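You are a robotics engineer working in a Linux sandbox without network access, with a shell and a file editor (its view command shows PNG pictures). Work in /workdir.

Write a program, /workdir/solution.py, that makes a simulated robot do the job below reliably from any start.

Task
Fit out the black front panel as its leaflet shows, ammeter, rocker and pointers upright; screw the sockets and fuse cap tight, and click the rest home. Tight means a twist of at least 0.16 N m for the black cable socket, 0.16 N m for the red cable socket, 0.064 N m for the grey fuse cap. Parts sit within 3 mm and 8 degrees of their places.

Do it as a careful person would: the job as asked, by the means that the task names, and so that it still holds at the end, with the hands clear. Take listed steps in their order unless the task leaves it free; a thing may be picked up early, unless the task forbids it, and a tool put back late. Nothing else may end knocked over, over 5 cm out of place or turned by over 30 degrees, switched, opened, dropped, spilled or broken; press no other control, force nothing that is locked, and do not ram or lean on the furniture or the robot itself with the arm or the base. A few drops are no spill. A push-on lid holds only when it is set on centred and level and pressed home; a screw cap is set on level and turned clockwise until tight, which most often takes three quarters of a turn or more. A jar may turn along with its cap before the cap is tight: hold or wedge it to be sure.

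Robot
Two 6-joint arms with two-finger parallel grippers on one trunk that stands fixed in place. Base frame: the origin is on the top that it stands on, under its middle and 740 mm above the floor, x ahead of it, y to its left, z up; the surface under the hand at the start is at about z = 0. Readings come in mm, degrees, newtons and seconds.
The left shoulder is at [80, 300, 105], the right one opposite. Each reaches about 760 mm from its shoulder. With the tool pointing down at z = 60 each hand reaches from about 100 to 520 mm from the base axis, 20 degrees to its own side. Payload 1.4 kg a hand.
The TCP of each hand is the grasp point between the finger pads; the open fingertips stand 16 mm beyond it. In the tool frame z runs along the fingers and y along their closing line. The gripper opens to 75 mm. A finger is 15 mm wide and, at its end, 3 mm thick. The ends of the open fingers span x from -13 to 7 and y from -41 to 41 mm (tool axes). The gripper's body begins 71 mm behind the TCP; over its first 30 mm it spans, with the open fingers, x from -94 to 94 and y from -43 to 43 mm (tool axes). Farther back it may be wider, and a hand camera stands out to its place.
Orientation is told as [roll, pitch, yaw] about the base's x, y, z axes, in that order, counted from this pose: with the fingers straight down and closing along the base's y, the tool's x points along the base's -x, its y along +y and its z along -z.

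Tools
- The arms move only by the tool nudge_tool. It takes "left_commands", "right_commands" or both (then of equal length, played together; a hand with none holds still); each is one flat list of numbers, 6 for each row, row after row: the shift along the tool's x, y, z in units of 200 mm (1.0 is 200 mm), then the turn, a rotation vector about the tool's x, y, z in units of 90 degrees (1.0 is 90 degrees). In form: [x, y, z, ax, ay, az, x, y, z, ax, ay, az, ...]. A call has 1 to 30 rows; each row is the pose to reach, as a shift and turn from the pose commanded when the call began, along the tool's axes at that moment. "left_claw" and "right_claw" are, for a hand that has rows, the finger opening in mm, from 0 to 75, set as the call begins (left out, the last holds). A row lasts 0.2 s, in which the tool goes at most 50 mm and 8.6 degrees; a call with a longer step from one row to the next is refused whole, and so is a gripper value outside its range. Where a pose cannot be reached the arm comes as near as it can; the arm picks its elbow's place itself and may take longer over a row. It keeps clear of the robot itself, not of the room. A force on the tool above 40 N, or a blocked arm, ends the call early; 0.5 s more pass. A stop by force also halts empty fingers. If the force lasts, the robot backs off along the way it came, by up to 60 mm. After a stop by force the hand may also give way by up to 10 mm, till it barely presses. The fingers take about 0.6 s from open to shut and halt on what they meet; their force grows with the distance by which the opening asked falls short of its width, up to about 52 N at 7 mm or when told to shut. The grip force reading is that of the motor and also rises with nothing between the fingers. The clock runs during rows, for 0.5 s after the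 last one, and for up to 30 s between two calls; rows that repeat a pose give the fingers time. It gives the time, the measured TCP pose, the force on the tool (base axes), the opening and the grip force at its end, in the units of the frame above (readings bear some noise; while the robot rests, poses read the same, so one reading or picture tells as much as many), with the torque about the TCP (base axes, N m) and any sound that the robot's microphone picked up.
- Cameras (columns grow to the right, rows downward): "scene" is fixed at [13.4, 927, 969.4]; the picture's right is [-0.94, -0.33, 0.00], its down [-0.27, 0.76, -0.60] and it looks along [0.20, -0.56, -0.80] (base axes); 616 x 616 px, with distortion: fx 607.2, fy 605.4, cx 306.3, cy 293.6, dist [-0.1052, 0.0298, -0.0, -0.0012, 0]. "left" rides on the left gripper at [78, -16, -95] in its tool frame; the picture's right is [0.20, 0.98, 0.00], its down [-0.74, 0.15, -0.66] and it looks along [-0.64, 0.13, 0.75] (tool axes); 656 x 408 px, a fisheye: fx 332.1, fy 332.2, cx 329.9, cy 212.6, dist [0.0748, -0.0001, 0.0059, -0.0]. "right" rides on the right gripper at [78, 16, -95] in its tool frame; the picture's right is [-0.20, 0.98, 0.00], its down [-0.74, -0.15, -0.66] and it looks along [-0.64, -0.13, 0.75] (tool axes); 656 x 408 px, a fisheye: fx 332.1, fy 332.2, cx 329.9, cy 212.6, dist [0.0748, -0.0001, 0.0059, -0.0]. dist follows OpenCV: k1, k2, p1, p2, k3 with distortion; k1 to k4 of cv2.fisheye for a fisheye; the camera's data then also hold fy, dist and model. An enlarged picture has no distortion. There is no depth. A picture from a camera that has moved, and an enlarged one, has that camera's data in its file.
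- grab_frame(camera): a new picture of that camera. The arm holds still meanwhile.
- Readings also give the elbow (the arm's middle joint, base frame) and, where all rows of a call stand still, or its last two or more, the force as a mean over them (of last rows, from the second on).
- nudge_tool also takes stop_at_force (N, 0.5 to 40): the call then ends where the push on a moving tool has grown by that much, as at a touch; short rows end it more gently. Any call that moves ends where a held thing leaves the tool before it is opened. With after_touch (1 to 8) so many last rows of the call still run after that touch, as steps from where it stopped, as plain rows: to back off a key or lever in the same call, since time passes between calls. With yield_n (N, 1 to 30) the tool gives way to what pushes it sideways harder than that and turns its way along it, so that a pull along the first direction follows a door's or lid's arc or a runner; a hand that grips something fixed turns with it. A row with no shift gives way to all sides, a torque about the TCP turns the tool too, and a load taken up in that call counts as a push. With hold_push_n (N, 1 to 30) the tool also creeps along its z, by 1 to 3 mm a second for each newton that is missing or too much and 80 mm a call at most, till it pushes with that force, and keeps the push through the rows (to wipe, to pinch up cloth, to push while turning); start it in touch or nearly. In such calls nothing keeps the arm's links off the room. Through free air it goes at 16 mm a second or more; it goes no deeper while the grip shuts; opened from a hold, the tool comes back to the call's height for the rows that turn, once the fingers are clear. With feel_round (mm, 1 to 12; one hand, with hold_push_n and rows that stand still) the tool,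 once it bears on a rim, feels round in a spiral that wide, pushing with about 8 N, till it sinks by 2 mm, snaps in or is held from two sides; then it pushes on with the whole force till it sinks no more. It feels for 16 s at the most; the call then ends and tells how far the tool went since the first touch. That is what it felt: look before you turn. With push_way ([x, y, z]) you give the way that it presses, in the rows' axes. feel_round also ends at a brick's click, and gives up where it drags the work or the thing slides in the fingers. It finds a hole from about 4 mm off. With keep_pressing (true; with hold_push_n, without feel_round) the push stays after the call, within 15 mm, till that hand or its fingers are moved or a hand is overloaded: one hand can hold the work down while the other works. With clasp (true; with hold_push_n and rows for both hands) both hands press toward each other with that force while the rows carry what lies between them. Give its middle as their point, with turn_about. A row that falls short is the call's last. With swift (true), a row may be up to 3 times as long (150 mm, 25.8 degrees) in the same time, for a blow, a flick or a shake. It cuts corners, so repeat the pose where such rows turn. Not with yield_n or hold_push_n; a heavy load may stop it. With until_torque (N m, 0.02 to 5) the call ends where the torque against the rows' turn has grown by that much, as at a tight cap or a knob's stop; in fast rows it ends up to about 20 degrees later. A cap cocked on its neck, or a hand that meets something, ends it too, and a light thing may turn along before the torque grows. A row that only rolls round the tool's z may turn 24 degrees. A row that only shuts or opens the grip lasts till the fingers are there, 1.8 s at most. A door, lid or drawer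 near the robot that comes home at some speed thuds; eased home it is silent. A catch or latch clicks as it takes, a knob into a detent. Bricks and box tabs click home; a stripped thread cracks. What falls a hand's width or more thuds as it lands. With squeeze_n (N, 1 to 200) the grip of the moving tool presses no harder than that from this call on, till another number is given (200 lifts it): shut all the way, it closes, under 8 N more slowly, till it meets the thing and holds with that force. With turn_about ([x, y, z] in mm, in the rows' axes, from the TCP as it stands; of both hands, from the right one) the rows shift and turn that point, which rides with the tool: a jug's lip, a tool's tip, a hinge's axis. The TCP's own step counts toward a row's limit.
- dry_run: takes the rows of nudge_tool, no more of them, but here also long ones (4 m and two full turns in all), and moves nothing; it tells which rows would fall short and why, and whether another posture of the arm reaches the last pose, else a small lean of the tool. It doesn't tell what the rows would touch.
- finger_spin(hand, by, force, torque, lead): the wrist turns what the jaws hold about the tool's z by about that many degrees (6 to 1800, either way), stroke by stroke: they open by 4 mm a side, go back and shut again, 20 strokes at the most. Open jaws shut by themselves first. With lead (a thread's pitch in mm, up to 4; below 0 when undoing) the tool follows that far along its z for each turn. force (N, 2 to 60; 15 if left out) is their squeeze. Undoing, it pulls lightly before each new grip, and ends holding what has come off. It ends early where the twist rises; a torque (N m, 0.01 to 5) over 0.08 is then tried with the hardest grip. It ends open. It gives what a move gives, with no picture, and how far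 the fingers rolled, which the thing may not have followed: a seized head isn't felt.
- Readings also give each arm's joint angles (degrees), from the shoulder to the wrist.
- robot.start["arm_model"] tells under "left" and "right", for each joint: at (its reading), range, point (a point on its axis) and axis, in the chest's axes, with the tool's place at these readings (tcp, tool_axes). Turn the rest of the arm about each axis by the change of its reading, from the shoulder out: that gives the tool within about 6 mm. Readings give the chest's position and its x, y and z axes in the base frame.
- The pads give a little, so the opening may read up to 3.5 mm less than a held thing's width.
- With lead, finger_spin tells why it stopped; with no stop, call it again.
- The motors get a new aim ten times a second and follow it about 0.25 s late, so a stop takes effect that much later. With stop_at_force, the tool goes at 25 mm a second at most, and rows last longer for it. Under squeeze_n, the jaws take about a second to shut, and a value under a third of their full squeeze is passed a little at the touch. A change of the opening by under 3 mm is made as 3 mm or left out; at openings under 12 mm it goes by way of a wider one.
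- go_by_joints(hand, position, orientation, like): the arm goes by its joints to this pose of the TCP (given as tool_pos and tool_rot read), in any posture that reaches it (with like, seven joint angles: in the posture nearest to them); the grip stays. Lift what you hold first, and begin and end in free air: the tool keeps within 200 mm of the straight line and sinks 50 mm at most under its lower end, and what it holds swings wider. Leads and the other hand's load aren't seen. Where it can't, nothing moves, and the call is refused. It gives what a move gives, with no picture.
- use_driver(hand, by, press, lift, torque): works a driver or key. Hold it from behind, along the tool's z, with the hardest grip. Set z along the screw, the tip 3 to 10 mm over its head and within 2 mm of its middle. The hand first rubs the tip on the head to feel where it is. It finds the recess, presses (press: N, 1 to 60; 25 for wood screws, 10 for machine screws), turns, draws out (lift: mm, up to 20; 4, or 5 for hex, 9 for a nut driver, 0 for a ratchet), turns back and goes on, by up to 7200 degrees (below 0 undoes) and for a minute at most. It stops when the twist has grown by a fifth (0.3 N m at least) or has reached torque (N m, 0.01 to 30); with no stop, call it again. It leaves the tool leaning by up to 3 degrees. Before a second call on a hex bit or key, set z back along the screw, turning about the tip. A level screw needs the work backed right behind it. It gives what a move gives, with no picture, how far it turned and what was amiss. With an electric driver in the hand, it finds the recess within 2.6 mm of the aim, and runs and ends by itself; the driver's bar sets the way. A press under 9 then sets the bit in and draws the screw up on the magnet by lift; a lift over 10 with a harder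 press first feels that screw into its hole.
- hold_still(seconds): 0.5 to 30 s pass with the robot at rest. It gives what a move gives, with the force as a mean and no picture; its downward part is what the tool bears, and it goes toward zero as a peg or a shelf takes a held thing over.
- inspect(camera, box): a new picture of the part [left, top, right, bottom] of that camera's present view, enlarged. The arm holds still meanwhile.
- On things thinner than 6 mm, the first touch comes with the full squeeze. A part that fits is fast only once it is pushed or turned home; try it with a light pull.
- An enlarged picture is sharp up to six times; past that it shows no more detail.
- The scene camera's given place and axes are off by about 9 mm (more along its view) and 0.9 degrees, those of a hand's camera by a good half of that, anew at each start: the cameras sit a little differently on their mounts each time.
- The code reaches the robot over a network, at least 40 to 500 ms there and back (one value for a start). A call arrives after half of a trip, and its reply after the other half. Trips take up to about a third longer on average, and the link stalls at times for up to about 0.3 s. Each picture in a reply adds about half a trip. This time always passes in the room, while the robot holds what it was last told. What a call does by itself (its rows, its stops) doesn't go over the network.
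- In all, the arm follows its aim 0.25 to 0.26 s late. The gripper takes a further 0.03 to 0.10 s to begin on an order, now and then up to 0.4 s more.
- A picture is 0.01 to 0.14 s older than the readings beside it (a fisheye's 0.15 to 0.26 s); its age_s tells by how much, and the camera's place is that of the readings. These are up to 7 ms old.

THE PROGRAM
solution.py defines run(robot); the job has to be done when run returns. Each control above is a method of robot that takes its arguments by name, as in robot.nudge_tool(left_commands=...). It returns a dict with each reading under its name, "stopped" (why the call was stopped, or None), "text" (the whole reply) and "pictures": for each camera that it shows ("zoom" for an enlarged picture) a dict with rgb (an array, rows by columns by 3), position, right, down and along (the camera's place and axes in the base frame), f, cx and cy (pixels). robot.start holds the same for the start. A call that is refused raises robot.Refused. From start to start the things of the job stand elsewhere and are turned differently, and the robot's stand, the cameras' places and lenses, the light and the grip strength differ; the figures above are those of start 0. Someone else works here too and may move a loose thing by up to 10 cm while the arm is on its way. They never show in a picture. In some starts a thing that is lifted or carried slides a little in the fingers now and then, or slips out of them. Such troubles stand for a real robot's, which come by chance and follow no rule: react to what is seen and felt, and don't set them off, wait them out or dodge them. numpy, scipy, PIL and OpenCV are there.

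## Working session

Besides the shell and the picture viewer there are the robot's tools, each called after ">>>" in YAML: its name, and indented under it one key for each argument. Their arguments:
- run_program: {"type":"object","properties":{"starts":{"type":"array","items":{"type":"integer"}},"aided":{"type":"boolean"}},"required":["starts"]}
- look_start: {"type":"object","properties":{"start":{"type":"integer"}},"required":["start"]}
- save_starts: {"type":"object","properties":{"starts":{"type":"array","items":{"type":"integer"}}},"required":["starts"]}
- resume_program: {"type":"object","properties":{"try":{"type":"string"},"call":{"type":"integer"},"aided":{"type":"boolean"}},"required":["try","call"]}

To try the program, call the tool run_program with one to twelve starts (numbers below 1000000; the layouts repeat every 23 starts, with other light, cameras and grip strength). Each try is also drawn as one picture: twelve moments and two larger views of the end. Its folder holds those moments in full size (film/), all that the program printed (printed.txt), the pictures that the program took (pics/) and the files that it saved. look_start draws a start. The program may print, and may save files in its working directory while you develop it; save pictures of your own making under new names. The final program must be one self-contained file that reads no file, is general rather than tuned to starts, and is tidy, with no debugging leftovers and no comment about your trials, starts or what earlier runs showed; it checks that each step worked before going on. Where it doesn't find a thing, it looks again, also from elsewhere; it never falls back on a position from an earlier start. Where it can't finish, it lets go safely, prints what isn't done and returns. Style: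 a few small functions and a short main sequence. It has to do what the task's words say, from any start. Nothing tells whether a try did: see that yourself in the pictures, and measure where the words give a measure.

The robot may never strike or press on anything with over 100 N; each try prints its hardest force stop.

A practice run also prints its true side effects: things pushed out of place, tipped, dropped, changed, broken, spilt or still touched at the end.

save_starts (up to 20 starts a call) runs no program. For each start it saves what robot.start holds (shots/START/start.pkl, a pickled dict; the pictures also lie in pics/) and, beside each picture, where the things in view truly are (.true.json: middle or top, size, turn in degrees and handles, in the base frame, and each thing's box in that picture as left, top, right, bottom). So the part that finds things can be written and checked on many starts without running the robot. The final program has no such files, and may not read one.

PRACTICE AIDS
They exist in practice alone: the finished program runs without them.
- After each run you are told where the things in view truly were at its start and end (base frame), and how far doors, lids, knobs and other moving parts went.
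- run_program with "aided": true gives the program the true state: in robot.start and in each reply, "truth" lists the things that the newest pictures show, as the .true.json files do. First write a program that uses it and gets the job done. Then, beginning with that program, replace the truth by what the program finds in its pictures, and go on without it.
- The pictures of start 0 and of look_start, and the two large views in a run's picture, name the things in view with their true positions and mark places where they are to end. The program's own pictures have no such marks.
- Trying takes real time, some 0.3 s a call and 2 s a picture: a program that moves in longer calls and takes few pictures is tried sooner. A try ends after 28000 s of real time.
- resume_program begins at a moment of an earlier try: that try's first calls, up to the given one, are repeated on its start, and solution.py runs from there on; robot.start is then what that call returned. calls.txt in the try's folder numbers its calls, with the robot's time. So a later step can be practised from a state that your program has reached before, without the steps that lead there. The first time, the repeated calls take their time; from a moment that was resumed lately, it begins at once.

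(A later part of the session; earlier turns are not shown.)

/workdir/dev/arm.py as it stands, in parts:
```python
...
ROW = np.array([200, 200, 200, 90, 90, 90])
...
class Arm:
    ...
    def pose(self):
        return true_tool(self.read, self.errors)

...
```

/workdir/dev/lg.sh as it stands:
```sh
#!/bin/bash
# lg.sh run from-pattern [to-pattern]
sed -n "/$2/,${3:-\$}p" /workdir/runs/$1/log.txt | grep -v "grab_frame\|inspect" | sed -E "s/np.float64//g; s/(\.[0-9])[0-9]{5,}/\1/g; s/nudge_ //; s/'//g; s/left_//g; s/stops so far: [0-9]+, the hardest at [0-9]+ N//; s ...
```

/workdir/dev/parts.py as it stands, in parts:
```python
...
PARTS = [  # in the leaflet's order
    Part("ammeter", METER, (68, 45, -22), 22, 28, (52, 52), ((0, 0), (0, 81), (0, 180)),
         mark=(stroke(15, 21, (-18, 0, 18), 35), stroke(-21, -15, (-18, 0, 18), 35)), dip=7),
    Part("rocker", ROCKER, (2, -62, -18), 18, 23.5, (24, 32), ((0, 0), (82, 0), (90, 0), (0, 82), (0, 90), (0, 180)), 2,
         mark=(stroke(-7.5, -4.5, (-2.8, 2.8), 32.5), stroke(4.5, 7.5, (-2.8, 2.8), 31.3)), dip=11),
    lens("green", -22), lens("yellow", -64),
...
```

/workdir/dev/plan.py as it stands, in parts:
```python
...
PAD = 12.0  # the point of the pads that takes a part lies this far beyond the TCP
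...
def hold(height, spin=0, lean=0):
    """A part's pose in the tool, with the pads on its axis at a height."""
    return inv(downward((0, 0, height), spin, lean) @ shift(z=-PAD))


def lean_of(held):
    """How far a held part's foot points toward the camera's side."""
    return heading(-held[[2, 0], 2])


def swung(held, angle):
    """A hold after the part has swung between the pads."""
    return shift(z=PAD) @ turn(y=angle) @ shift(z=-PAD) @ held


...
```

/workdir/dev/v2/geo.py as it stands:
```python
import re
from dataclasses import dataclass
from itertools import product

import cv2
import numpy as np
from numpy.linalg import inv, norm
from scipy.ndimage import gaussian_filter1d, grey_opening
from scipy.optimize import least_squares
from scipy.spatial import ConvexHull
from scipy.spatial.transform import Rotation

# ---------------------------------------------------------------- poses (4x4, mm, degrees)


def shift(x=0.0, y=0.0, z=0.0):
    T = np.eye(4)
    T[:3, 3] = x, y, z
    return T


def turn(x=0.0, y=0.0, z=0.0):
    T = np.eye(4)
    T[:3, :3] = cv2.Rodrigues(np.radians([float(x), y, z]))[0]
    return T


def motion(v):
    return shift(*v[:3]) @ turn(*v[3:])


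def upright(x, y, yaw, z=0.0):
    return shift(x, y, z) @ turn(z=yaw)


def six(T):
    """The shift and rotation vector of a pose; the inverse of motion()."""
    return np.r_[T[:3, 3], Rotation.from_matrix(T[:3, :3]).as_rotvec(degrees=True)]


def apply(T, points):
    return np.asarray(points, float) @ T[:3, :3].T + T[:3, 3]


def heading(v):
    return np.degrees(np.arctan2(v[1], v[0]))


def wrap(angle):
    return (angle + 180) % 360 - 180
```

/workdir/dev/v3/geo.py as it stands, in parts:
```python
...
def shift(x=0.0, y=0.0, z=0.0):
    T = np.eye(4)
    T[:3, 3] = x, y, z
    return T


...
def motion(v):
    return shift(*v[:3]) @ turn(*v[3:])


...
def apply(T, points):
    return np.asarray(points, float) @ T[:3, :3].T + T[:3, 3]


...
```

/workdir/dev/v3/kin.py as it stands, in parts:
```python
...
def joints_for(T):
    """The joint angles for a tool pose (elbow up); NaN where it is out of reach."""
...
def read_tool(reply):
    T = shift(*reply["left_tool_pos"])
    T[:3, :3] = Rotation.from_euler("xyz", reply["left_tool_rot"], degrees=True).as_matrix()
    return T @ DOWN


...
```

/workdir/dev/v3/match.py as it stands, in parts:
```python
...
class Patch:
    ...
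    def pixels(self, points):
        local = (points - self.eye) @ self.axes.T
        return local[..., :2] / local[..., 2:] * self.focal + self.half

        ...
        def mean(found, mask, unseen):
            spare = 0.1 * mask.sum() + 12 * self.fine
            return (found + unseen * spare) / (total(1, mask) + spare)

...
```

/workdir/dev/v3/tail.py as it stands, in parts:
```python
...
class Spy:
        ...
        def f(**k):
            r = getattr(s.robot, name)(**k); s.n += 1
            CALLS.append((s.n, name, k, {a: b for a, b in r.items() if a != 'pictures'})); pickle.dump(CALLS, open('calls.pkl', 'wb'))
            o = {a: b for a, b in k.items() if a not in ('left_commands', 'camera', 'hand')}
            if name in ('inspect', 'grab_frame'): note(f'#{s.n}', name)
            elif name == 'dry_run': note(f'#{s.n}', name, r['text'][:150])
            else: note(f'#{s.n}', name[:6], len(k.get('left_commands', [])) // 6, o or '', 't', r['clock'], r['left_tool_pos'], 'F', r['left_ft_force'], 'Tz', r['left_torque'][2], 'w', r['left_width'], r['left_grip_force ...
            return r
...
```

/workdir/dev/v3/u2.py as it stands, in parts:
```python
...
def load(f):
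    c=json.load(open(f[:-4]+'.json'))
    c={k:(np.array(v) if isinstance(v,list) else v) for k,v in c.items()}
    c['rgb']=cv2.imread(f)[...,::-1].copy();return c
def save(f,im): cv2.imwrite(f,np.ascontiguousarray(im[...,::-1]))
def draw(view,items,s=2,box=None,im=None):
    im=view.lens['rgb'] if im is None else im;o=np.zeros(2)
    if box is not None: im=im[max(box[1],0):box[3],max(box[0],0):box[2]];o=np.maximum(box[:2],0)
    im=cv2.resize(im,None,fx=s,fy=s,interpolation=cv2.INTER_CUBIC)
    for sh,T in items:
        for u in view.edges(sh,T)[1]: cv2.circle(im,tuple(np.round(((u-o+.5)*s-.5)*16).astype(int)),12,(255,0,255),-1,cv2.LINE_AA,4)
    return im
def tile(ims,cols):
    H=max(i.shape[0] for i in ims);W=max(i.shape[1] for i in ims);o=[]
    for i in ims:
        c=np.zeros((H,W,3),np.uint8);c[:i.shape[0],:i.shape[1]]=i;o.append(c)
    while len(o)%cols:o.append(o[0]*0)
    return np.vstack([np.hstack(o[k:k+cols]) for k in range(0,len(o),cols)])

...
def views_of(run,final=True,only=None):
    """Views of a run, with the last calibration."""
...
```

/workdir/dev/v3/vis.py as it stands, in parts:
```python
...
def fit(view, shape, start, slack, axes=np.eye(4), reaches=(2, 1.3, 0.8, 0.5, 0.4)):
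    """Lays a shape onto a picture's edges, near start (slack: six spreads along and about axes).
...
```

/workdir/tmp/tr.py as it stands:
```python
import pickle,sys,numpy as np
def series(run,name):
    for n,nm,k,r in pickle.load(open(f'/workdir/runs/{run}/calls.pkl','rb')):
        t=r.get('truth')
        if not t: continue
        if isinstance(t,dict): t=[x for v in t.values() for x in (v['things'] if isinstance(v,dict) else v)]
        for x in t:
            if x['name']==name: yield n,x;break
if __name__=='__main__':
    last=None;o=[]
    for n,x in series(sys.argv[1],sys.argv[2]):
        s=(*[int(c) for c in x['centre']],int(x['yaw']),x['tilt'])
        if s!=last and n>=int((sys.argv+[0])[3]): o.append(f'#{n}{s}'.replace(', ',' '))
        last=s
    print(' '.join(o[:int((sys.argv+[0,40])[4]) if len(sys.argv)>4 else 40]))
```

```bash
cd /workdir; for r in 0 4 13 16 9 30; do echo "-- $r"; grep -E "=====|RESULT|half|MISHAP|CRASH|stopped in" runs/024_start$r/log.txt | sed -E 's/^\[ *[0-9]+\] //; s/ +/ /g; s/(\.[0-9])[0-9]/\1/g; s/===== /\n/; s/RESULT [a-z ]+ [0-9]+ [0-9]+/=>/; s/^(#[0-9]+).*stopped in/\1/' | cut -c1-150 | tr '\n' '|' | sed 's/||/\n/g'; echo; done
```

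```text
-- 0
|fuse 12 10|half [-1.9 2.7 58.2] 27.1 10.9|=> 88.7 -2.8 [-0.1 0.1 27.1] 52.3 8.7
fuse 8 8|half [ 6.9 0.6 64.4] 29.9 19.5|=> 90.1 0.0 [ 1.2 0.0 30.5] 36.6 8.7
fuse 20 14|half [12.1 -0.9 65.2] 30.9 35.2|=> 89.1 -2.4 [ 0.2 0.2 30.0] 38.4 8.4
fuse 12 7|half [ 0.5 1.7 61.7] 27.9 8.7|=> 88.8 -0.0 [ 0.8 0.0 28.0] 36.2 8.7
fuse 12 13|half [-13.5 1.4 58.7] 25.2 17.9|=> 89.7 61.2 [-0.8 0.3 28.4] 36.4 8.7
green lens 12 10|MISHAP there is no room to take the green lens
green lens 8 8|MISHAP there is no room to take the green lens
green lens 20 14|#238 row 7 (left hand): the arm was blocked (arm near the robot's body); the commanded pose is now the measured one|MISHAP stopped in row 7 (left hand): the arm was blocked (arm near the robot's body); the commanded pose is now the measured one
green lens 12 7|#241 row 7 (left hand): the arm was blocked (arm near the robot's body); the commanded pose is now the measured one|MISHAP stopped in row 7 (left hand): the arm was blocked (arm near the robot's body); the commanded pose is now the measured one
green lens 12 13|#244 row 8 (left hand): the arm was blocked (arm near the robot's body); the commanded pose is now the measured one|MISHAP stopped in row 8 (left hand): the arm was blocked (arm near the robot's body); the commanded pose is now the measured one|
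-- 4
|fuse 12 10|half [13.7 -0.5 63.4] 31.6 27.4|=> 89.4 63.4 [-2.2 0.7 33.5] 42.0 8.5|MISHAP the hand is held up
fuse 8 8|half [12.6 -1.5 63.7] 31.2 26.5|=> 89.7 2.3 [ 1.8 0.7 35.2] 34.3 8.6
fuse 20 14|half [-1.9 0.0 58.5] 27.4 19.1|=> 89.7 68.4 [-1.4 -0.3 34.6] 34.4 8.6|MISHAP the hand is held up
fuse 12 7|half [ 2.2 -0.2 60.7] 28.4 8.5|=> 89.9 -4.6 [-0.7 0.3 30.8] 36.9 8.5
fuse 12 13|half [-12.5 2.3 61.9] 24.9 10.2|=> 89.2 63.0 [-3.4 0.2 32.3] 32.3 8.6|MISHAP the hand is held up
green lens 12 10|half [-4.9 1.2 59.0] 13.8 12.3|=> 57.2 0.0 [-0.8 -0.0 24.7] 32.7 12.4
green lens 8 8|half [12.7 -1.4 51.6] 31.9 9.2|=> 93.3 5.9 [ 3.9 -0.0 21.6] 37.0 12.4
green lens 20 14|MISHAP there is no room to take the green lens
green lens 12 7|MISHAP there is no room to take the green lens
green lens 12 13|MISHAP there is no room to take the green lens|
-- 13
|fuse 12 10|half [10.8 -0.7 63.4] 30.8 27.9|=> 88.8 -4.0 [-1.3 -0.0 31.3] 36.7 8.5
fuse 8 8|half [ 1.3 -0.1 62.2] 28.3 7.7|=> 88.4 82.6 [ 2.5 -1.5 29.8] 36.7 8.8|MISHAP the hand is held up
fuse 20 14|half [-0.4 0.5 62.0] 28.1 21.1|=> 88.6 1.6 [-0.4 -1.3 32.2] 36.6 8.5
fuse 12 7|half [17.2 2.7 62.7] 31.5 29.9|=> 88.5 67.2 [-0.8 -0.9 30.2 ] 36.6 8.8
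fuse 12 13|half [-1.7 -0.6 57.5] 27.3 8.6|=> 91.9 63.8 [-4.5 -1.3 35.3] 36.0 8.8|MISHAP the hand is held up
green lens 12 10|half [10.0 1.3 52.4] 30.7 11.2|=> 94.6 12.0 [ 1.0 -2.7 25.2] 39.0 13.5
green lens 8 8|half [11.1 2.2 55.6] 30.9 11.1|=> 88.9 11.6 [ 3.9 -2.1 24.0] 51.3 12.0
green lens 20 14|half [ 8.5 2.4 53.2] 30.8 16.7|=> 88.2 3.7 [ 1.2 -1.0 22.3] 36.1 12.5
green lens 12 7|half [12. 2.3 52.0] 31.6 14.6|=> 89.6 44.5 [ 2.3 -1.1 23.6] 34.8 12.5
green lens 12 13|half [ 9.8 2.2 54.6] 30.2 10.0|=> 94.5 9.6 [ 1.8 -1.9 23.6] 51.2 12.2|
-- 16
|fuse 12 10|#47 row 2 (left hand): the force on the tool passed its limit at 40 N (the readings are from after the stop); the commanded pose is now the measured o|MISHAP stopped in row 2 (left hand): the force on the tool passed its limit at 40 N (the readings are from after the stop); the commanded pose is now 
fuse 8 8|#63 row 5 (left hand): the force on the tool passed its limit at 40 N (the readings are from after the stop); the commanded pose is now the measured o|MISHAP stopped in row 5 (left hand): the force on the tool passed its limit at 40 N (the readings are from after the stop); the commanded pose is now 
fuse 20 14|MISHAP the hand is held up
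fuse 12 7|#89 row 5 (left hand): the force on the tool passed its limit at 40 N (the readings are from after the stop); the commanded pose is now the measured o|MISHAP stopped in row 5 (left hand): the force on the tool passed its limit at 40 N (the readings are from after the stop); the commanded pose is now 
fuse 12 13|MISHAP the hand is held up
green lens 12 10|half [ 8.9 0.2 56. ] 30.3 9.7|=> 89.8 4.8 [ 1.1 -0.6 23.1] 50.9 12.5
green lens 8 8|half [11.3 0.4 55.5] 31.0 9.3|=> 94.5 6.2 [ 3.2 -0.7 22.8] 51.0 12.5
green lens 20 14|half [ 6.4 -2.0 60.0] 30.1 17.4|=> 94.4 -6.6 [ 3.1 -0.7 22.6] 36.3 12.5|#223 row 30 (left hand): the arm was blocked; the commanded pose is now the measured one|MISHAP stopped in row 30 (left hand): the arm was blocked; the commanded pose is now the measured one
green lens 12 7|MISHAP the hand is held up
green lens 12 13|MISHAP the hand is held up|
-- 9
|fuse 12 10|half [-3.9 0.0 61.6] 27.6 20.3|=> 90.2 -0.0 [ 1.8 -0.5 29.8] 36.4 8.6
fuse 8 8|half [-0.0 0.2 61.7] 28.5 9.0|=> 90.0 0.0 [ 2.3 -0.6 31.0] 51.6 8.6
fuse 20 14|half [-0.3 0.4 64.0] 28.3 33.1|=> 87.6 0.0 [ 2.1 -0.7 32.2] 38.3 8.5
fuse 12 7|half [ 3.6 -2.3 62.2] 29.4 11.9|=> 88.3 -0.0 [ 2.0 -0.6 30.0] 37.4 8.6
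fuse 12 13|MISHAP the fuse is not where it was
green lens 12 10|half [ 9.6 -0.8 52.5] 30.7 13.3|=> 90.5 0.5 [ 1.3 -0.9 23.3] 35.9 12.4
green lens 8 8|half [ 6.8 -1.7 54.0] 29.6 9.8|=> 89.5 0.5 [ 0.6 -0.3 24.3] 52.4 12.2|#217 row 1 (left hand): the force on the tool passed its limit at 40 N (the readings are from after the stop); the commanded pose is now the measured |MISHAP stopped in row 1 (left hand): the force on the tool passed its limit at 40 N (the readings are from after the stop); the commanded pose is now 
green lens 20 14|half [ 2.2 -0.5 58.5] 29.0 17.9|=> 89.6 66.3 [ 4.9 -0.8 22.5] 36.6 12.4|MISHAP the hand is held up
green lens 12 7|half [13.5 -1.3 55.4] 31.6 15.4|=> 94.6 58.5 [ 2.9 -0.6 22.1 ] 33.7 12.4
green lens 12 13|half [ 7.7 -2.4 54.7] 30.2 14.3|=> 89.3 66.7 [-0.0 -2.1 24.2] 36.2 12.4|
-- 30
|fuse 12 10|#48 row 1 (left hand): the force on the tool passed its limit at 40 N (the readings are from after the stop); the commanded pose is now the measured o|MISHAP stopped in row 1 (left hand): the force on the tool passed its limit at 40 N (the readings are from after the stop); the commanded pose is now 
fuse 8 8|#87 row 2 (left hand): the force on the tool passed its limit at 40 N (the readings are from after the stop); the commanded pose is now the measured o|MISHAP stopped in row 2 (left hand): the force on the tool passed its limit at 40 N (the readings are from after the stop); the commanded pose is now 
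fuse 20 14|half [ 0.3 1.2 64.1] 28.4 28.0|=> 89.6 -3.9 [-0.1 -0.3 30.4] 37.6 8.6
fuse 12 7|half [ 9.4 0.2 62.2] 30.5 13.6|=> 90.1 66.9 [-0.7 -1.2 30.6] 37.6 8.6|MISHAP the hand is held up
fuse 12 13|half [-0.0 3.0 59.7] 28.2 10.6|=> 91.3 67.4 [ 0.1 -0.7 32.0] 37.8 8.6|MISHAP the hand is held up
green lens 12 10|half [13.9 2.2 54.6] 32.0 14.8|=> 94.4 5.7 [ 1.7 -0.8 22.7] 36.0 12.3
green lens 8 8|half [13.0 0.6 55.5 ] 31.8 8.0|=> 94.1 12.2 [ 4.4 -1.3 23.4] 39.2 12.2
green lens 20 14|half [11.4 -0.3 54.1] 30.9 16.8|=> 87.9 5.0 [ 1.4 -0.8 22.4] 37.3 12.3
green lens 12 7|half [17.6 -0.8 51.9] 32.6 14.9|=> 89.2 71.6 [ 1.7 -0.7 22.2] 35.0 12.5
green lens 12 13|half [12.4 1.2 53.7] 31.4 8.7|#488 row 4 (left hand): the held thing left the tool; the commanded pose is now the measured one|MISHAP stopped in row 4 (left hand): the held thing left the tool; the commanded pose is now the measured one|
```

```bash
cd /workdir; for r in 0 4 13 16 9 30; do tail -1 runs/024_start$r/log.txt | cut -c1-8; done | tr '\n' ' '; echo; dev/lg.sh 024_start16 "===== fuse 12 10" "/===== fuse 8/" | cut -c1-190; dev/lg.sh 024_start30 "===== fuse 12 10" "/===== fuse 8/" | cut -c1-190
```

```text
[  514]  [ 1002]  [  933]  [  675]  [ 1029]  [ 1333]  
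===== fuse 12 10
#35 23 {claw: 75} t 84.7 [281.7 163.9 132.7] F [0.3 -1.1 0.5] Tz -0.01 w 74.9 0.1 
measure fuse [(fuse 0.47) (fuse 0.19) (fuse cap 0.05)]
at [ -47.32 -306.21 -30.77] low 0.17 tilt 1.0 yaw -2.66 0.67
plan 3.88 2.59 lean 0.0 tilt 0.9 pad [ 0. 0. 31.] open 23.77 direct
#37 29 {claw: (23.7)} t 92.4 [278.9 146.2 87.7] F [0.7 -0.7 0.7] Tz 0.02 w 23.8 0.1 
shows 1.0
confirm [ 1.07 2.63 -0.03] [-0.16 0.05 0.9 ] 0.36 0.62
#39 3 t 93.8 [278.5 149.0 63.8] F [-0.3 -0.1 0.5] Tz -0.01 w 23.8 0.1 
#40 3 t 95.0 [280.2 150.2 41.9] F [0.3 -0.3 1.4] Tz -0.03 w 23.8 0.1 
grasp off [-0.22 0.41 0.51 0.04 -0.04 -0.28]
#41 3 {claw: 0.0 squeeze_n: 40} t 96.7 [280.2 149.7 41.0] F [0.1 -0.2 0.6] Tz -0.01 w 8.6 37.0 
#42 4 t 98.1 [278.6 150.2 83.2] F [-0.8 0.9 -0.4] Tz -0.01 w 8.6 36.8 
in hand [-0.94 0.41 0.24 -0.38 1.12 0.02] 0.72 lean 1.17 pad [ 0.56 -0.56 30.27]
#44 17 t 102.5 [342.0 118.3 42.3] F [5.9 -4.4 7.0] Tz 0.02 w 8.6 37.2 
#45 4 t 104.0 [311.6 136.3 39.6] F [2.6 -0.9 12.6] Tz -0.01 w 8.6 37.4 
#46 2 t 105.0 [312.2 136.2 38.1] F [2.0 -1.3 15.4] Tz 0.01 w 8.6 36.7 
#47 3 {claw: 20.6} t 107.5 [310.5 137.5 21.6] F [0.0 0.1 0.0] Tz 0.0 w 20.7 0.1 / stopped in row 2 (left hand): the force on the tool passed its limit at 40 N (the readings are from after th
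MISHAP stopped in row 2 (left hand): the force on the tool passed its limit at 40 N (the readings are from after the stop); the commanded pose is now the measured one
#48 4 t 108.9 [324.7 127.8 29.6] F [-0.1 0.1 -0.8] Tz -0.02 w 20.7 0.0 
#49 3 {claw: 60.0} t 110.3 [325.4 127.5 30.1] F [0.8 -0.3 -0.3] Tz -0.02 w 59.7 0.1 
===== fuse 8 8
===== fuse 12 10
#35 23 {claw: 75} t 86.5 [212.0 502.0 137.2] F [0.6 0.8 0.8] Tz -0.01 w 75.0 0.0 
measure fuse [(fuse 0.38) (fuse 0.22) (ammeter 0.07)]
at [-149.51 113.62 -30.79] low 0.14 tilt 1.0 yaw 1.07 0.59
plan 4.4 2.68 lean 0.0 tilt 0.98 pad [ 0. -0. 31.] open 24.0 direct
#37 30 {claw: (24.0)} t 94.8 [226.2 479.7 137.8] F [2.1 0.3 1.0] Tz -0.01 w 24.1 0.1 
#38 7 {claw: (24.0)} t 96.9 [234.9 498.6 88.6] F [0.1 0.2 1.0] Tz -0.01 w 24.1 0.1 
shows 1.0
confirm [-1. 0.43 -0.12] [-0.06 -0.07 0.85] 0.35 0.63
#40 3 t 98.6 [233.7 496.1 61.6] F [1.3 2.5 0.4] Tz -0.01 w 24.1 0.0 
#41 3 t 100.0 [232.4 497.2 40.7] F [2.1 1.8 1.2] Tz 0.05 w 24.1 0.0 
grasp off [-0.45 -0.39 -0.25 0.09 -0.11 -0.37]
#42 3 {claw: 0.0 squeeze_n: 40} t 101.9 [232.7 496.6 39.4] F [-0.3 -0.6 0.1] Tz -0.04 w 8.6 38.3 
#43 4 t 103.4 [232.2 495.5 81.6] F [-1.0 -0.5 -0.7] Tz -0.01 w 8.6 38.1 
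in hand [-0.47 -0.33 0.91 -0.57 -1.1 0.03] 0.7 lean 1.19 pad [ 0.74 0.34 30.33]
#45 24 t 109.5 [146.4 577.6 52.4] F [2.1 4.9 8.1] Tz 0.01 w 8.6 37.7 
#46 4 t 111.0 [133.4 543.3 52.2] F [3.4 6.6 14.4] Tz 0.08 w 8.6 37.9 
#47 2 t 112.4 [132.8 543.5 51.4] F [1.3 1.3 16.2] Tz 0.0 w 8.6 37.8 
#48 3 {claw: 20.6} t 113.5 [135.0 547.3 36.3] F [0.0 0.9 0.2] Tz -0.01 w 20.5 0.0 / stopped in row 1 (left hand): the force on the tool passed its limit at 40 N (the readings are from after 
MISHAP stopped in row 1 (left hand): the force on the tool passed its limit at 40 N (the readings are from after the stop); the commanded pose is now the measured one
#49 4 t 115.0 [141.3 567.6 37.0] F [-0.9 -0.6 -0.5] Tz -0.04 w 20.5 0.1 
#50 3 {claw: 60.0} t 116.5 [142.0 569.7 36.9] F [0.1 1.6 -0.2] Tz 0.01 w 59.5 0.1 
===== fuse 8 8
```

```bash
cd /workdir; dev/lg.sh 024_start13 "===== fuse 8 8" "/===== fuse 20/" | grep -A22 "in hand" | cut -c1-170 | tail -24; python3 tmp/tr.py 024_start13 "panel fuse" 70 60
```

```text
#149 3 t 343.9 [161.7 79.3 41.0] F [0.0 -0.8 0.1] Tz -0.03 w 24.0 0.0 
#150 3 t 345.2 [162.3 76.9 20.6] F [-0.2 0.2 3.4] Tz -0.05 w 24.0 0.0 
grasp off [-0.07 0.32 -0.68 0.32 0.05 0.01]
#151 3 {claw: 0.0 squeeze_n: 8} t 346.5 [163.3 74.4 20.4] F [-0.7 0.9 1.9] Tz 0.04 w 9.0 6.6 
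#152 4 t 348.0 [160.8 79.2 59.9] F [-0.1 0.5 -0.8] Tz -0.02 w 9.2 7.9 
in hand [-1.23 1.46 0.37 0.97 -1.54 0.05] 0.64 lean 88.46 pad [ 1.37 -0.94 30.69]
#154 30 t 355.4 [341.5 287.0 143.1] F [1.3 -2.8 1.4] Tz 0.02 w 9.2 7.6 
#155 25 t 361.1 [309.1 547.5 75.3] F [-0.5 -0.4 1.1] Tz -0.04 w 9.2 8.3 
#156 2 t 362.2 [309.5 532.7 68.0] F [0.4 -0.4 0.5] Tz -0.01 w 9.2 7.0 
#157 2 t 363.4 [309.0 532.2 68.5] F [0.3 -0.7 -1.0] Tz 0.02 w 9.2 7.6 
#158 2 t 364.4 [310.8 532.0 69.9] F [0.0 1.1 -0.9] Tz 0.0 w 9.2 7.7 
#159 14 t 368.0 [311.4 501.6 81.6] F [-0.7 0.9 -0.3] Tz 0.0 w 9.5 7.7 
half [ 1.35 -0.15 62.27] 28.36 7.7
#160 15 t 371.7 [305.8 510.6 78.0] F [-0.3 -1.1 -2.0] Tz 0.03 w 9.5 7.8 
folded [-0.69 0.99 65.79] -11.86
#161 5 {squeeze_n: 40} t 373.4 [308.8 546.7 77.1] F [1.9 0.9 0.3] Tz 0.03 w 8.8 36.7 
in hand [-28.56 1.22 29.39 0.23 82.68 -1.55] 0.25 lean 82.69 pad [ 2.55 -1.55 29.89]
RESULT fuse 8 8 88.46 82.69 [ 2.55 -1.55 29.89] 36.7 8.8
#163 26 t 381.5 [191.7 91.7 46.3] F [-0.3 0.4 7.8] Tz -0.01 w 8.8 37.2 
#164 3 t 382.8 [187.7 90.7 43.4] F [0.7 3.4 22.2] Tz -0.04 w 8.8 37.8 
MISHAP the hand is held up
#165 4 t 384.3 [186.2 91.1 42.7] F [-2.3 1.1 2.5] Tz -0.03 w 8.8 37.3 
#166 3 {claw: 60.0} t 385.6 [191.5 95.1 36.3] F [-0.4 0.3 -0.5] Tz -0.01 w 60.2 0.0 
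===== fuse 20 14
#70(185 102 5 117 90) #80(187 99 5 118 90) #81(185 103 46 118 90) #83(333 295 122 -110 102) #84(316 535 51 -9 129) #85(314 521 41 -8 129) #86(314 518 41 -8 128) #87(315 519 42 -9 129) #88(318 506 52 -15 157) #89(317 502 48 -15 173) #90(319 530 47 -15 174) #92(139 611 19 -26 175) #93(135 587 5 -11 92) #94(135 584 5 -11 92) #95(135 584 5 -11 90) #134(134 585 5 -10 90) #135(138 586 45 -10 90) #137(187 102 94 -61 88) #138(185 101 25 -62 89) #139(185 103 11 -62 89) #140(185 104 5 -61 89) #141(186 104 5 -61 89) #142(185 104 5 -62 90) #143(184 106 5 -62 90) #151(187 104 6 -63 91) #152(184 108 45 -63 90) #154(332 297 126 75 102) #155(316 533 48 -173 129) #156(314 520 41 -173 129) #157(314 519 42 -173 129) #158(315 519 43 -173 129) #159(316 500 52 -166 179) #160(315 500 53 -165 179) #161(319 534 50 -166 178) #163(201 108 19 133 173) #164(199 107 19 133 167) #165(199 108 19 132 155) #166(186 101 5 118 90) #176(187 100 5 120 90) #177(189 103 39 119 90) #178(189 103 40 119 90) #179(332 297 123 -103 102) #180(315 528 45 10 129) #181(315 522 41 10 129) #182(313 520 41 10 129) #183(314 519 41 10 129) #184(317 500 50 15 179) #185(316 500 50 15 179) #186(317 533 47 15 178) #188(138 611 19 5 172) #189(135 590 15 -2 127) #190(135 590 14 -2 126) #191(134 587 5 -11 90) #199(132 587 5 -9 89) #200(132 585 46 -10 90) #202(318 533 51 -5 51) #203(314 519 40 -5 52) #204(315 519 43 -5 51) #205(314 509 53 -8 35) #206(314 514 48 -3 72)
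```

```bash
cd /workdir; cat > tmp/rows.py <<'E'
exec(open('/workdir/dev/u2.py').read())
C=pickle.load(open(f'/workdir/runs/{sys.argv[1]}/calls.pkl','rb'))
for i in map(int,sys.argv[2:]):
    n,nm,k,r=C[i-1];j=i-2
    while C[j][1]!='nudge_tool': j-=1
    T=read_tool(C[j][3]);P=[T@motion(x*ROW) for x in np.reshape(k['left_commands'],(-1,6))]
    print(n,*[p[:3,3].round().astype(int) for p in P[::max(1,len(P)//6)]+P[-1:]],'q',joints_for(P[-1]).round(),'got',r['left_tool_pos'],np.array(r['left_joint angles'])[[0,1,3,4,5,6]],r['left_ft_force'],' / '.join(l for l in r['text'].split('\n') if l and not l.startswith(('left_', 'right_', 'chest', 'clock')))[:200])
E
python3 tmp/rows.py 024_start16 42 44 45 46 47 48; python3 tmp/rows.py 024_start30 45 46; python3 tmp/tr.py 024_start16 "panel fuse" 40 12; grep -h "RESULT" -B1 runs/024_start*/log.txt | grep "in hand" | sed -E 's/.*\] ([0-9.]+) lean ([-0-9.]+) .*/\1:\2/' | tr '\n' ' '
```

```text
42 [280 149  56] [280 149  71] [280 149  87] [280 149  87] [280 149  87] q [ 29.   7. 106.  68.  91.  42.] got [278.6, 150.2, 83.2] [ 28.9   7.3 106.4  67.6  91.4  42.3] [-0.8, 0.9, -0.4] left joints allow a turn about the tool's z of: [170.0, -70.0]
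44 [279 150 111] [293 142 138] [322 126 130] [349 110 117] [374  95  99] [398  79  75] [375  94  61] [349 112  39] [331 123  28] [331 123  28] q [34. 47. 69. 87. 91. -0.] got [342.0, 118.3, 42.3] [33.3 44.8 67.5 86.8 91.1 -0.2] [5.9, -4.4, 7.0] left joints allow a turn about the tool's z of: [120.0, -120.0]
45 [337 121  34] [330 125  26] [320 130  17] [320 130  17] [320 130  17] q [34. 48. 72. 87. 91. -0.] got [311.6, 136.3, 39.6] [33.6 45.8 71.7 91.2 91.1 -0.2] [2.6, -0.9, 12.6] left joints allow a turn about the tool's z of: [120.0, -120.0]
46 [323 128  29] [323 128  29] [323 128  29] q [34. 46. 72. 87. 91. -0.] got [312.2, 136.2, 38.1] [33.6 46.  71.8 91.  91.  -0.2] [2.0, -1.3, 15.4] left joints allow a turn about the tool's z of: [120.0, -120.0]
47 [312 136  38] [312 136  38] [312 136  38] [312 136  38] q [34. 46. 72. 91. 91. -0.] got [310.5, 137.5, 21.6] [33.6 46.6 74.5 87.6 91.  -0.2] [0.0, 0.1, 0.0] left joints allow a turn about the tool's z of: [120.0, -120.0] / stops so far: 1, the hardest at 40 N / stopped in row 2 (left hand): the force on the tool passed its limit at 40 N (the readings are 
48 [317 133  25] [326 128  33] [326 128  33] [326 128  33] [326 128  33] q [34. 45. 71. 87. 91. -0.] got [324.7, 127.8, 29.6] [33.6 45.5 71.8 86.7 91.  -0.2] [-0.1, 0.1, -0.8] left joints allow a turn about the tool's z of: [120.0, -120.0] / stops so far: 1, the hardest at 40 N
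45 [233 496 110] [227 515 134] [214 543 126] [196 573 114] [174 608  96] [154 603  63] [142 567  40] q [-72.  40.  81.  87.  93.   2.] got [146.4, 577.6, 52.4] [-71.7  38.2  79.   86.8  92.2   1.7] [2.1, 4.9, 8.1] left joints allow a turn about the tool's z of: [120.0, -120.0]
46 [144 572  45] [141 565  38] [138 555  30] [138 555  30] [138 555  30] q [-72.  42.  83.  87.  93.   2.] got [133.4, 543.3, 52.2] [-71.7  40.6  82.6  92.5  92.6   1.6] [3.4, 6.6, 14.4] left joints allow a turn about the tool's z of: [120.0, -120.0]
#41(278 149 19 -38 0) #42(277 150 61 -38 1) #44(337 120 19 -84 14) #45(309 138 19 -79 1) #46(308 139 19 -79 2) #47(293 149 19 -79 0) #56(293 150 19 -80 0) #57(291 151 59 -80 1) #59(343 114 19 -125 0) #60(321 129 19 -128 4) #61(320 129 19 -128 4) #62(309 137 19 -128 0)
0.29:-2.89 0.25:61.5 0.3:-2.42 0.2:61.68 0.26:61.25 0.6:-4.04 0.25:82.69 0.27:1.62 0.68:67.23 0.25:63.81 0.52:12.06 0.51:11.65 0.68:3.78 0.73:44.5 0.52:9.67 0.79:4.83 0.72:6.21 0.78:-6.64 0.36:-3.96 0.38:66.98 0.29:67.42 0.76:5.77 0.54:12.27 0.8:5.06 0.82:71.64 0.26:63.41 0.52:2.35 0.3:68.47 0.34:-4.67 0.31:63.07 0.25:61.83 0.77:5.99 0.23:63.63 0.25:63.71 0.24:64.1 0.21:69.19 0.5:0.56 0.37:0.56 0.29:66.34 0.9:58.58 0.28:66.77 
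```

```bash
cd /workdir; cat > tmp/d3.py <<'E'
exec(open('/workdir/dev/u2.py').read())
exec(open('/workdir/tmp/tr.py').read().split('if __name__')[0])
import re
ims=[]
for s in (0,4,13,9,30):
  run=f'024_start{s}';L=open(f'/workdir/runs/{run}/log.txt').read().split('\n');ns={}
  for i,l in enumerate(L):
    if 'RESULT' in l: ns[int(re.search(r'#(\d+)',L[i-2]).group(1))]=(PARTS[6] if 'fuse' in l else PARTS[2],L[i-1].split('] ')[2][:18])
  for v in views_of(run,only=ns):
    part,old=ns[v.n];t0=time.time();F=[]
    if part is PARTS[2] and float(old[:4])>0.6: continue
    for swing,out in product(range(-24,97,8),(0,4,-4)):
        start=v.pose@swung(shift(z=out)@hold(part.grip),swing)
        F.append(fit(v,part.shape,start,(2,2,2,2,4,2),v.pose,(3,2,1.3,.8,.5,.4)))
    F.sort(key=lambda f:-f[1]);T,sup=F[0];h=inv(v.pose)@T
    riv=max([f[1] for f in F if abs(lean_of(inv(v.pose)@f[0])-lean_of(h))>25])
    print(s,v.n,part.name[:5],old,'->',round(sup,2),round(lean_of(h)),apply(inv(h),(0,0,PAD)).round(1),'rival',round(riv,2),round(time.time()-t0,1))
    u=v.pixels(apply(T,part.shape.corners));c=u.mean(0).astype(int);ims.append(cv2.resize(draw(v,[(part.shape,T)],1,np.r_[c-110,c+110]),(170,170),interpolation=cv2.INTER_AREA))
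save('tmp/m.png',tile(ims,7))
E
python3 tmp/d3.py
```

```text
0 65 fuse 0.29 lean -2.89 pa -> 0.44 -15 [-1.   0.9 26.3] rival 0.33 0.9
0 87 fuse 0.25 lean 61.5 pad -> 0.52 -16 [-1.1  0.9 26.9] rival 0.33 0.9
0 109 fuse 0.3 lean -2.42 pad -> 0.58 -17 [-0.7  0.4 34.9] rival 0.35 0.8
0 131 fuse 0.2 lean 61.68 pad -> 0.51 -7 [-2.6  1.  27. ] rival 0.27 0.9
0 154 fuse 0.26 lean 61.25 pa -> 0.37 63 [-0.1 -0.1 36.5] rival 0.2 0.8
4 66 fuse 0.26 lean 63.41 pa -> 0.59 -15 [ 0.4  1.2 27. ] rival 0.33 0.8
4 94 fuse 0.52 lean 2.35 pad -> 0.67 4 [ 0.   0.4 31.1] rival 0.33 0.9
4 115 fuse 0.3 lean 68.47 pad -> 0.39 -22 [-0.9  1.3 26.9] rival 0.33 0.8
4 162 fuse 0.34 lean -4.67 pa -> 0.67 -12 [-1.8  0.5 31.1] rival 0.34 0.9
4 229 fuse 0.31 lean 63.07 pa -> 0.35 -24 [-0.3  1.  26.8] rival 0.32 0.8
4 298 green 0.25 lean 61.83 pa -> 0.35 -25 [-1.6  0.7 23.5] rival 0.3 0.9
13 91 fuse 0.6 lean -4.04 pad -> 0.6 -11 [-0.2 -0.1 35. ] rival 0.32 0.9
13 162 fuse 0.25 lean 82.69 pa -> 0.58 -7 [-1.1  0.6 26.9] rival 0.31 0.8
13 187 fuse 0.27 lean 1.62 pad -> 0.55 -14 [-0.3  0.4 27.2] rival 0.29 0.8
13 208 fuse 0.68 lean 67.23 pa -> 0.68 67 [-0.9 -0.9 30.2] rival 0.33 0.8
13 236 fuse 0.25 lean 63.81 pa -> 0.34 -16 [-0.5  0.3 26.3] rival 0.29 0.8
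13 257 green 0.52 lean 12.06 pa -> 0.53 13 [-0.6 -2.9 26.9] rival 0.26 0.9
13 279 green 0.51 lean 11.65 pa -> 0.44 13 [ 0.2 -2.5 27.8] rival 0.22 0.9
13 347 green 0.52 lean 9.67 pad -> 0.54 10 [ 1.4 -2.  24.2] rival 0.3 0.9
9 65 fuse 0.23 lean 63.63 pa -> 0.44 -18 [-1.2  0.4 26.6] rival 0.31 0.8
9 87 fuse 0.25 lean 63.71 pa -> 0.53 -7 [-2.3  0.6 26.5] rival 0.29 0.8
9 108 fuse 0.24 lean 64.1 pad -> 0.56 -14 [-0.  -0.1 26.6] rival 0.28 0.8
9 130 fuse 0.21 lean 69.19 pa -> 0.48 -21 [ 0.3  1.  31.1] rival 0.27 0.8
9 176 green 0.5 lean 0.56 pad  -> 0.73 5 [ 0.9 -0.7 21.7] rival 0.42 0.8
9 213 green 0.37 lean 0.56 pad -> 0.76 -9 [ 0.1 -0.9 25.1] rival 0.26 0.9
9 291 green 0.29 lean 66.34 pa -> 0.7 -11 [-1.5 -0.8 22.8] rival 0.3 0.9
9 363 green 0.28 lean 66.77 pa -> 0.68 4 [-0.2 -0.7 21.8] rival 0.32 0.9
30 214 fuse 0.36 lean -3.96 pa -> 0.61 -12 [-1.8 -0.3 31.3] rival 0.31 0.8
30 266 fuse 0.38 lean 66.98 pa -> 0.58 -6 [-0.9  0.  30.9] rival 0.4 0.8
30 314 fuse 0.29 lean 67.42 pa -> 0.41 64 [ 2.7  0.1 31.8] rival 0.4 0.8
30 421 green 0.54 lean 12.27 pa -> 0.52 13 [ 0.3 -1.9 28. ] rival 0.25 0.8
```

View /workdir/tmp/m.png

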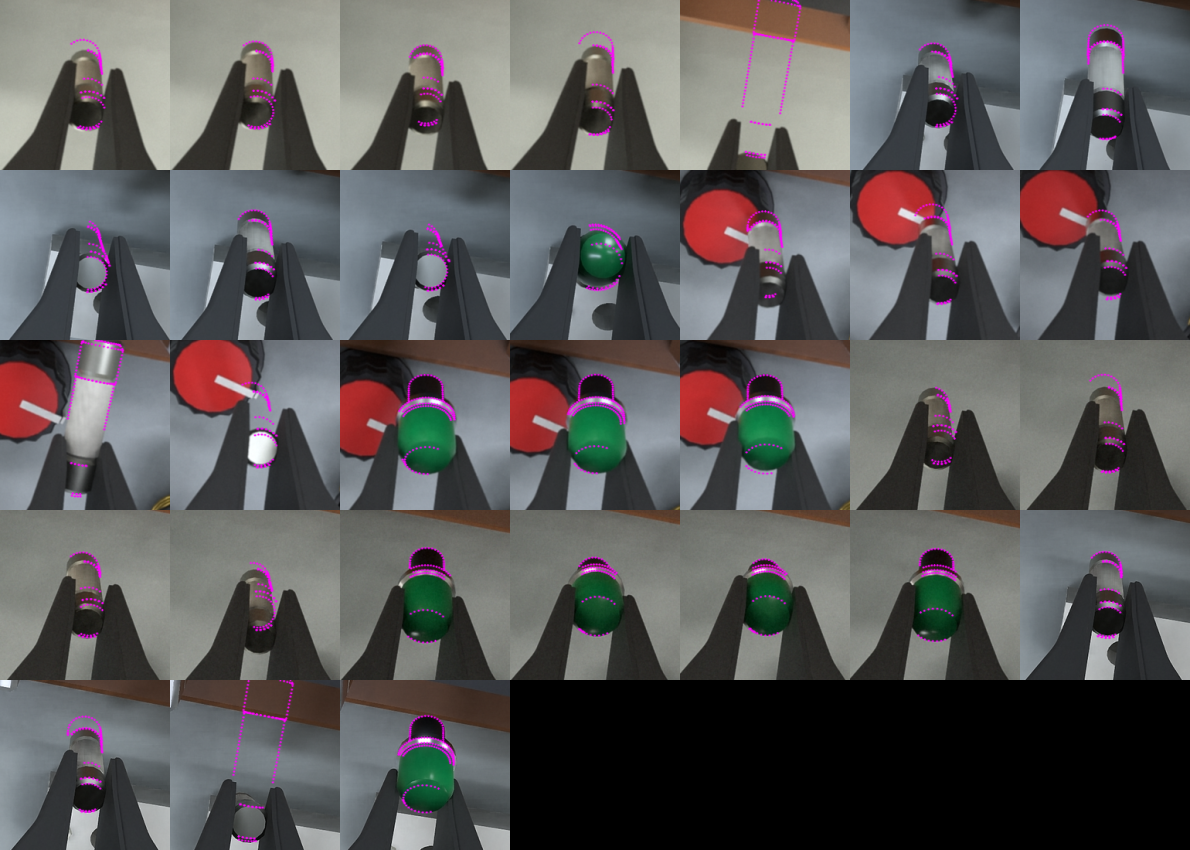

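```bash
cd /workdir; ls; wc -l dev/*.py; cat dev/build.sh; cat dev/geo.py dev/kin.py
```

```text
dev
pics
runs
shots
solution.py
start0
tmp
   184 dev/arm.py
   219 dev/bench.py
     1 dev/blob.py
    16 dev/e1.py
    71 dev/e10.py
    65 dev/e11.py
    16 dev/e12.py
    28 dev/e13.py
    19 dev/e2.py
     9 dev/e3.py
    29 dev/e4.py
    25 dev/e5.py
    12 dev/e6.py
    32 dev/e7.py
    13 dev/e8.py
    17 dev/e9.py
    53 dev/geo.py
   258 dev/job.py
    87 dev/kin.py
    19 dev/kin0.py
    73 dev/lib0.py
    12 dev/main.py
    91 dev/match.py
    31 dev/models.py
    12 dev/mont.py
    52 dev/panel.py
    91 dev/parts.py
   299 dev/plan.py
     5 dev/t1.py
    64 dev/t2.py
    18 dev/t3.py
    43 dev/t4.py
    17 dev/t5.py
    52 dev/tail.py
    80 dev/u2.py
    21 dev/util.py
   213 dev/vis.py
  2347 total
#!/bin/bash
# build.sh parts... -> solution.py
cd /workdir/dev; for f in "$@"; do cat $f.py; echo; echo; done > ../solution.py
import re
from contextlib import suppress
from dataclasses import dataclass
from itertools import groupby, product

import cv2
import numpy as np
from numpy.linalg import inv, norm
from scipy.ndimage import gaussian_filter1d, grey_opening
from scipy.optimize import least_squares
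from scipy.spatial import ConvexHull
from scipy.spatial.transform import Rotation

# ---------------------------------------------------------------- poses (4x4, mm, degrees)


def shift(x=0.0, y=0.0, z=0.0):
    T = np.eye(4)
    T[:3, 3] = x, y, z
    return T


def turn(x=0.0, y=0.0, z=0.0):
    T = np.eye(4)
    T[:3, :3] = cv2.Rodrigues(np.radians([float(x), y, z]))[0]
    return T


def motion(v):
    return shift(*v[:3]) @ turn(*v[3:])


def upright(x, y, yaw, z=0.0):
    return shift(x, y, z) @ turn(z=yaw)


def six(T):
    """The shift and rotation vector of a pose; the inverse of motion()."""
    return np.r_[T[:3, 3], Rotation.from_matrix(T[:3, :3]).as_rotvec(degrees=True)]


def apply(T, points):
    return np.asarray(points, float) @ T[:3, :3].T + T[:3, 3]


def heading(v):
    return np.degrees(np.arctan2(v[1], v[0]))


def wrap(angle):
    return (angle + 180) % 360 - 180


# ---------------------------------------------------------------- the left arm's kinematics

FOOT = np.array([60.0, 300.0, 105.0])
# Each joint: its offset from the joint before, its axis, its reading in the straight posture.
JOINTS = [(FOOT, (0, 0, -1), 0), ((20, 0, 0), (0, 1, 0), 0), ((0, 0, 264), (0, 1, 0), 90),
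          ((245, 0, 60), (0, 1, 0), 0), ((74, 0, 0), (0, 0, 1), 90), ((0, 0, 0), (-1, 0, 0), 0)]
LOWEST, HIGHEST = np.array([-148, -88, 2, -88, 2, -118]), np.array([173, 118, 175, 88, 178, 118])
STIFFNESS = np.array([80, 80, 80, 10, 10, 10])  # N m per radian
TOOL = shift(166.3, 0, -44) @ turn(y=90)
DOWN = turn(y=180)


def links(q):
    frames, T = [], np.eye(4)
    for (offset, axis, straight), angle in zip(JOINTS, q):
        T = T @ shift(*offset) @ turn(*np.multiply(axis, angle - straight))
        frames.append(T)
    return frames


def tool_at(q):
    return links(q)[-1] @ TOOL


def joints_for(T):
    """The joint angles for a tool pose (elbow up); NaN where it is out of reach."""
    wrist = (T @ inv(TOOL))[:3, 3] - FOOT
    swing = heading(wrist)
    wrist, z = apply(turn(z=-swing), [wrist, T[:3, 2]])
    pitch = np.radians(90 + wrap(heading((z[0], -z[2])) - 90))
    out, up = wrist[0] - 20 - 74 * np.cos(pitch), wrist[2] + 74 * np.sin(pitch)
    span = np.hypot(out, up)
    cosine = (span ** 2 + 264 ** 2 - 245 ** 2 - 60 ** 2) / (2 * span * 264)
    if abs(cosine) > 1:
        return np.full(6, np.nan)
    lean = np.arctan2(out, up) - np.arccos(cosine)
    fore = np.arctan2(264 * np.cos(lean) - up, out - 264 * np.sin(lean)) + np.arctan2(60, 245)
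    q = np.r_[-swing, np.degrees([lean, fore - lean + np.pi / 2, pitch - fore, np.arccos(-z[1])]), 0]
    q[5] = -heading((inv(tool_at(q)) @ T)[:3, 0])
    return q


def slack_of(q):
    """Degrees to the nearest joint limit."""
    return np.nan_to_num(np.minimum(q - LOWEST, HIGHEST - q).min(), nan=-90)


def loads(q):
    """The torque of gravity on each joint, in N m."""
    frames = links(q)
    masses = [(mass, apply(T, centre)) for T, mass, centre in zip(
        frames, (0, 1.3, 0.9, 0.46, 0.35, 0.55),
        ((0, 0, 0), (0, 0, 132), (122, 0, 54), (55, 0, 54), (35, 0, 0), (75, 0, 0)))]
    torques = []
    for k, (T, (_, axis, _)) in enumerate(zip(frames, JOINTS)):
        lever = sum(mass * (centre - T[:3, 3]) for mass, centre in masses[k:])
        axis = T[:3, :3] @ axis
        torques.append(0.00981 * (axis[1] * lever[0] - axis[0] * lever[1]))
    return np.array(torques)


def pushing(T, point, force):
    """The aim that makes the soft arm, held at pose T, push on a point with a force."""
    q = joints_for(T)
    torques = [frame[:3, :3] @ axis @ np.cross(point - frame[:3, 3], force) / 1000
               for frame, (_, axis, _) in zip(links(q), JOINTS)]
    return tool_at(q + np.degrees(torques / STIFFNESS))


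def downward(position, yaw, tilt=0.0):
    """A tool pose with the fingers down; tilt leans them away from the camera's side."""
    return shift(*position) @ turn(z=yaw) @ turn(y=-tilt) @ DOWN


def read_tool(reply):
    T = shift(*reply["left_tool_pos"])
    T[:3, :3] = Rotation.from_euler("xyz", reply["left_tool_rot"], degrees=True).as_matrix()
    return T @ DOWN


def read_camera(picture):
    T = shift(*picture["position"])
    axes = np.array([picture["right"], picture["down"], picture["along"]], float).T
    T[:3, :3] = Rotation.from_matrix(axes).as_matrix()
    return T
```

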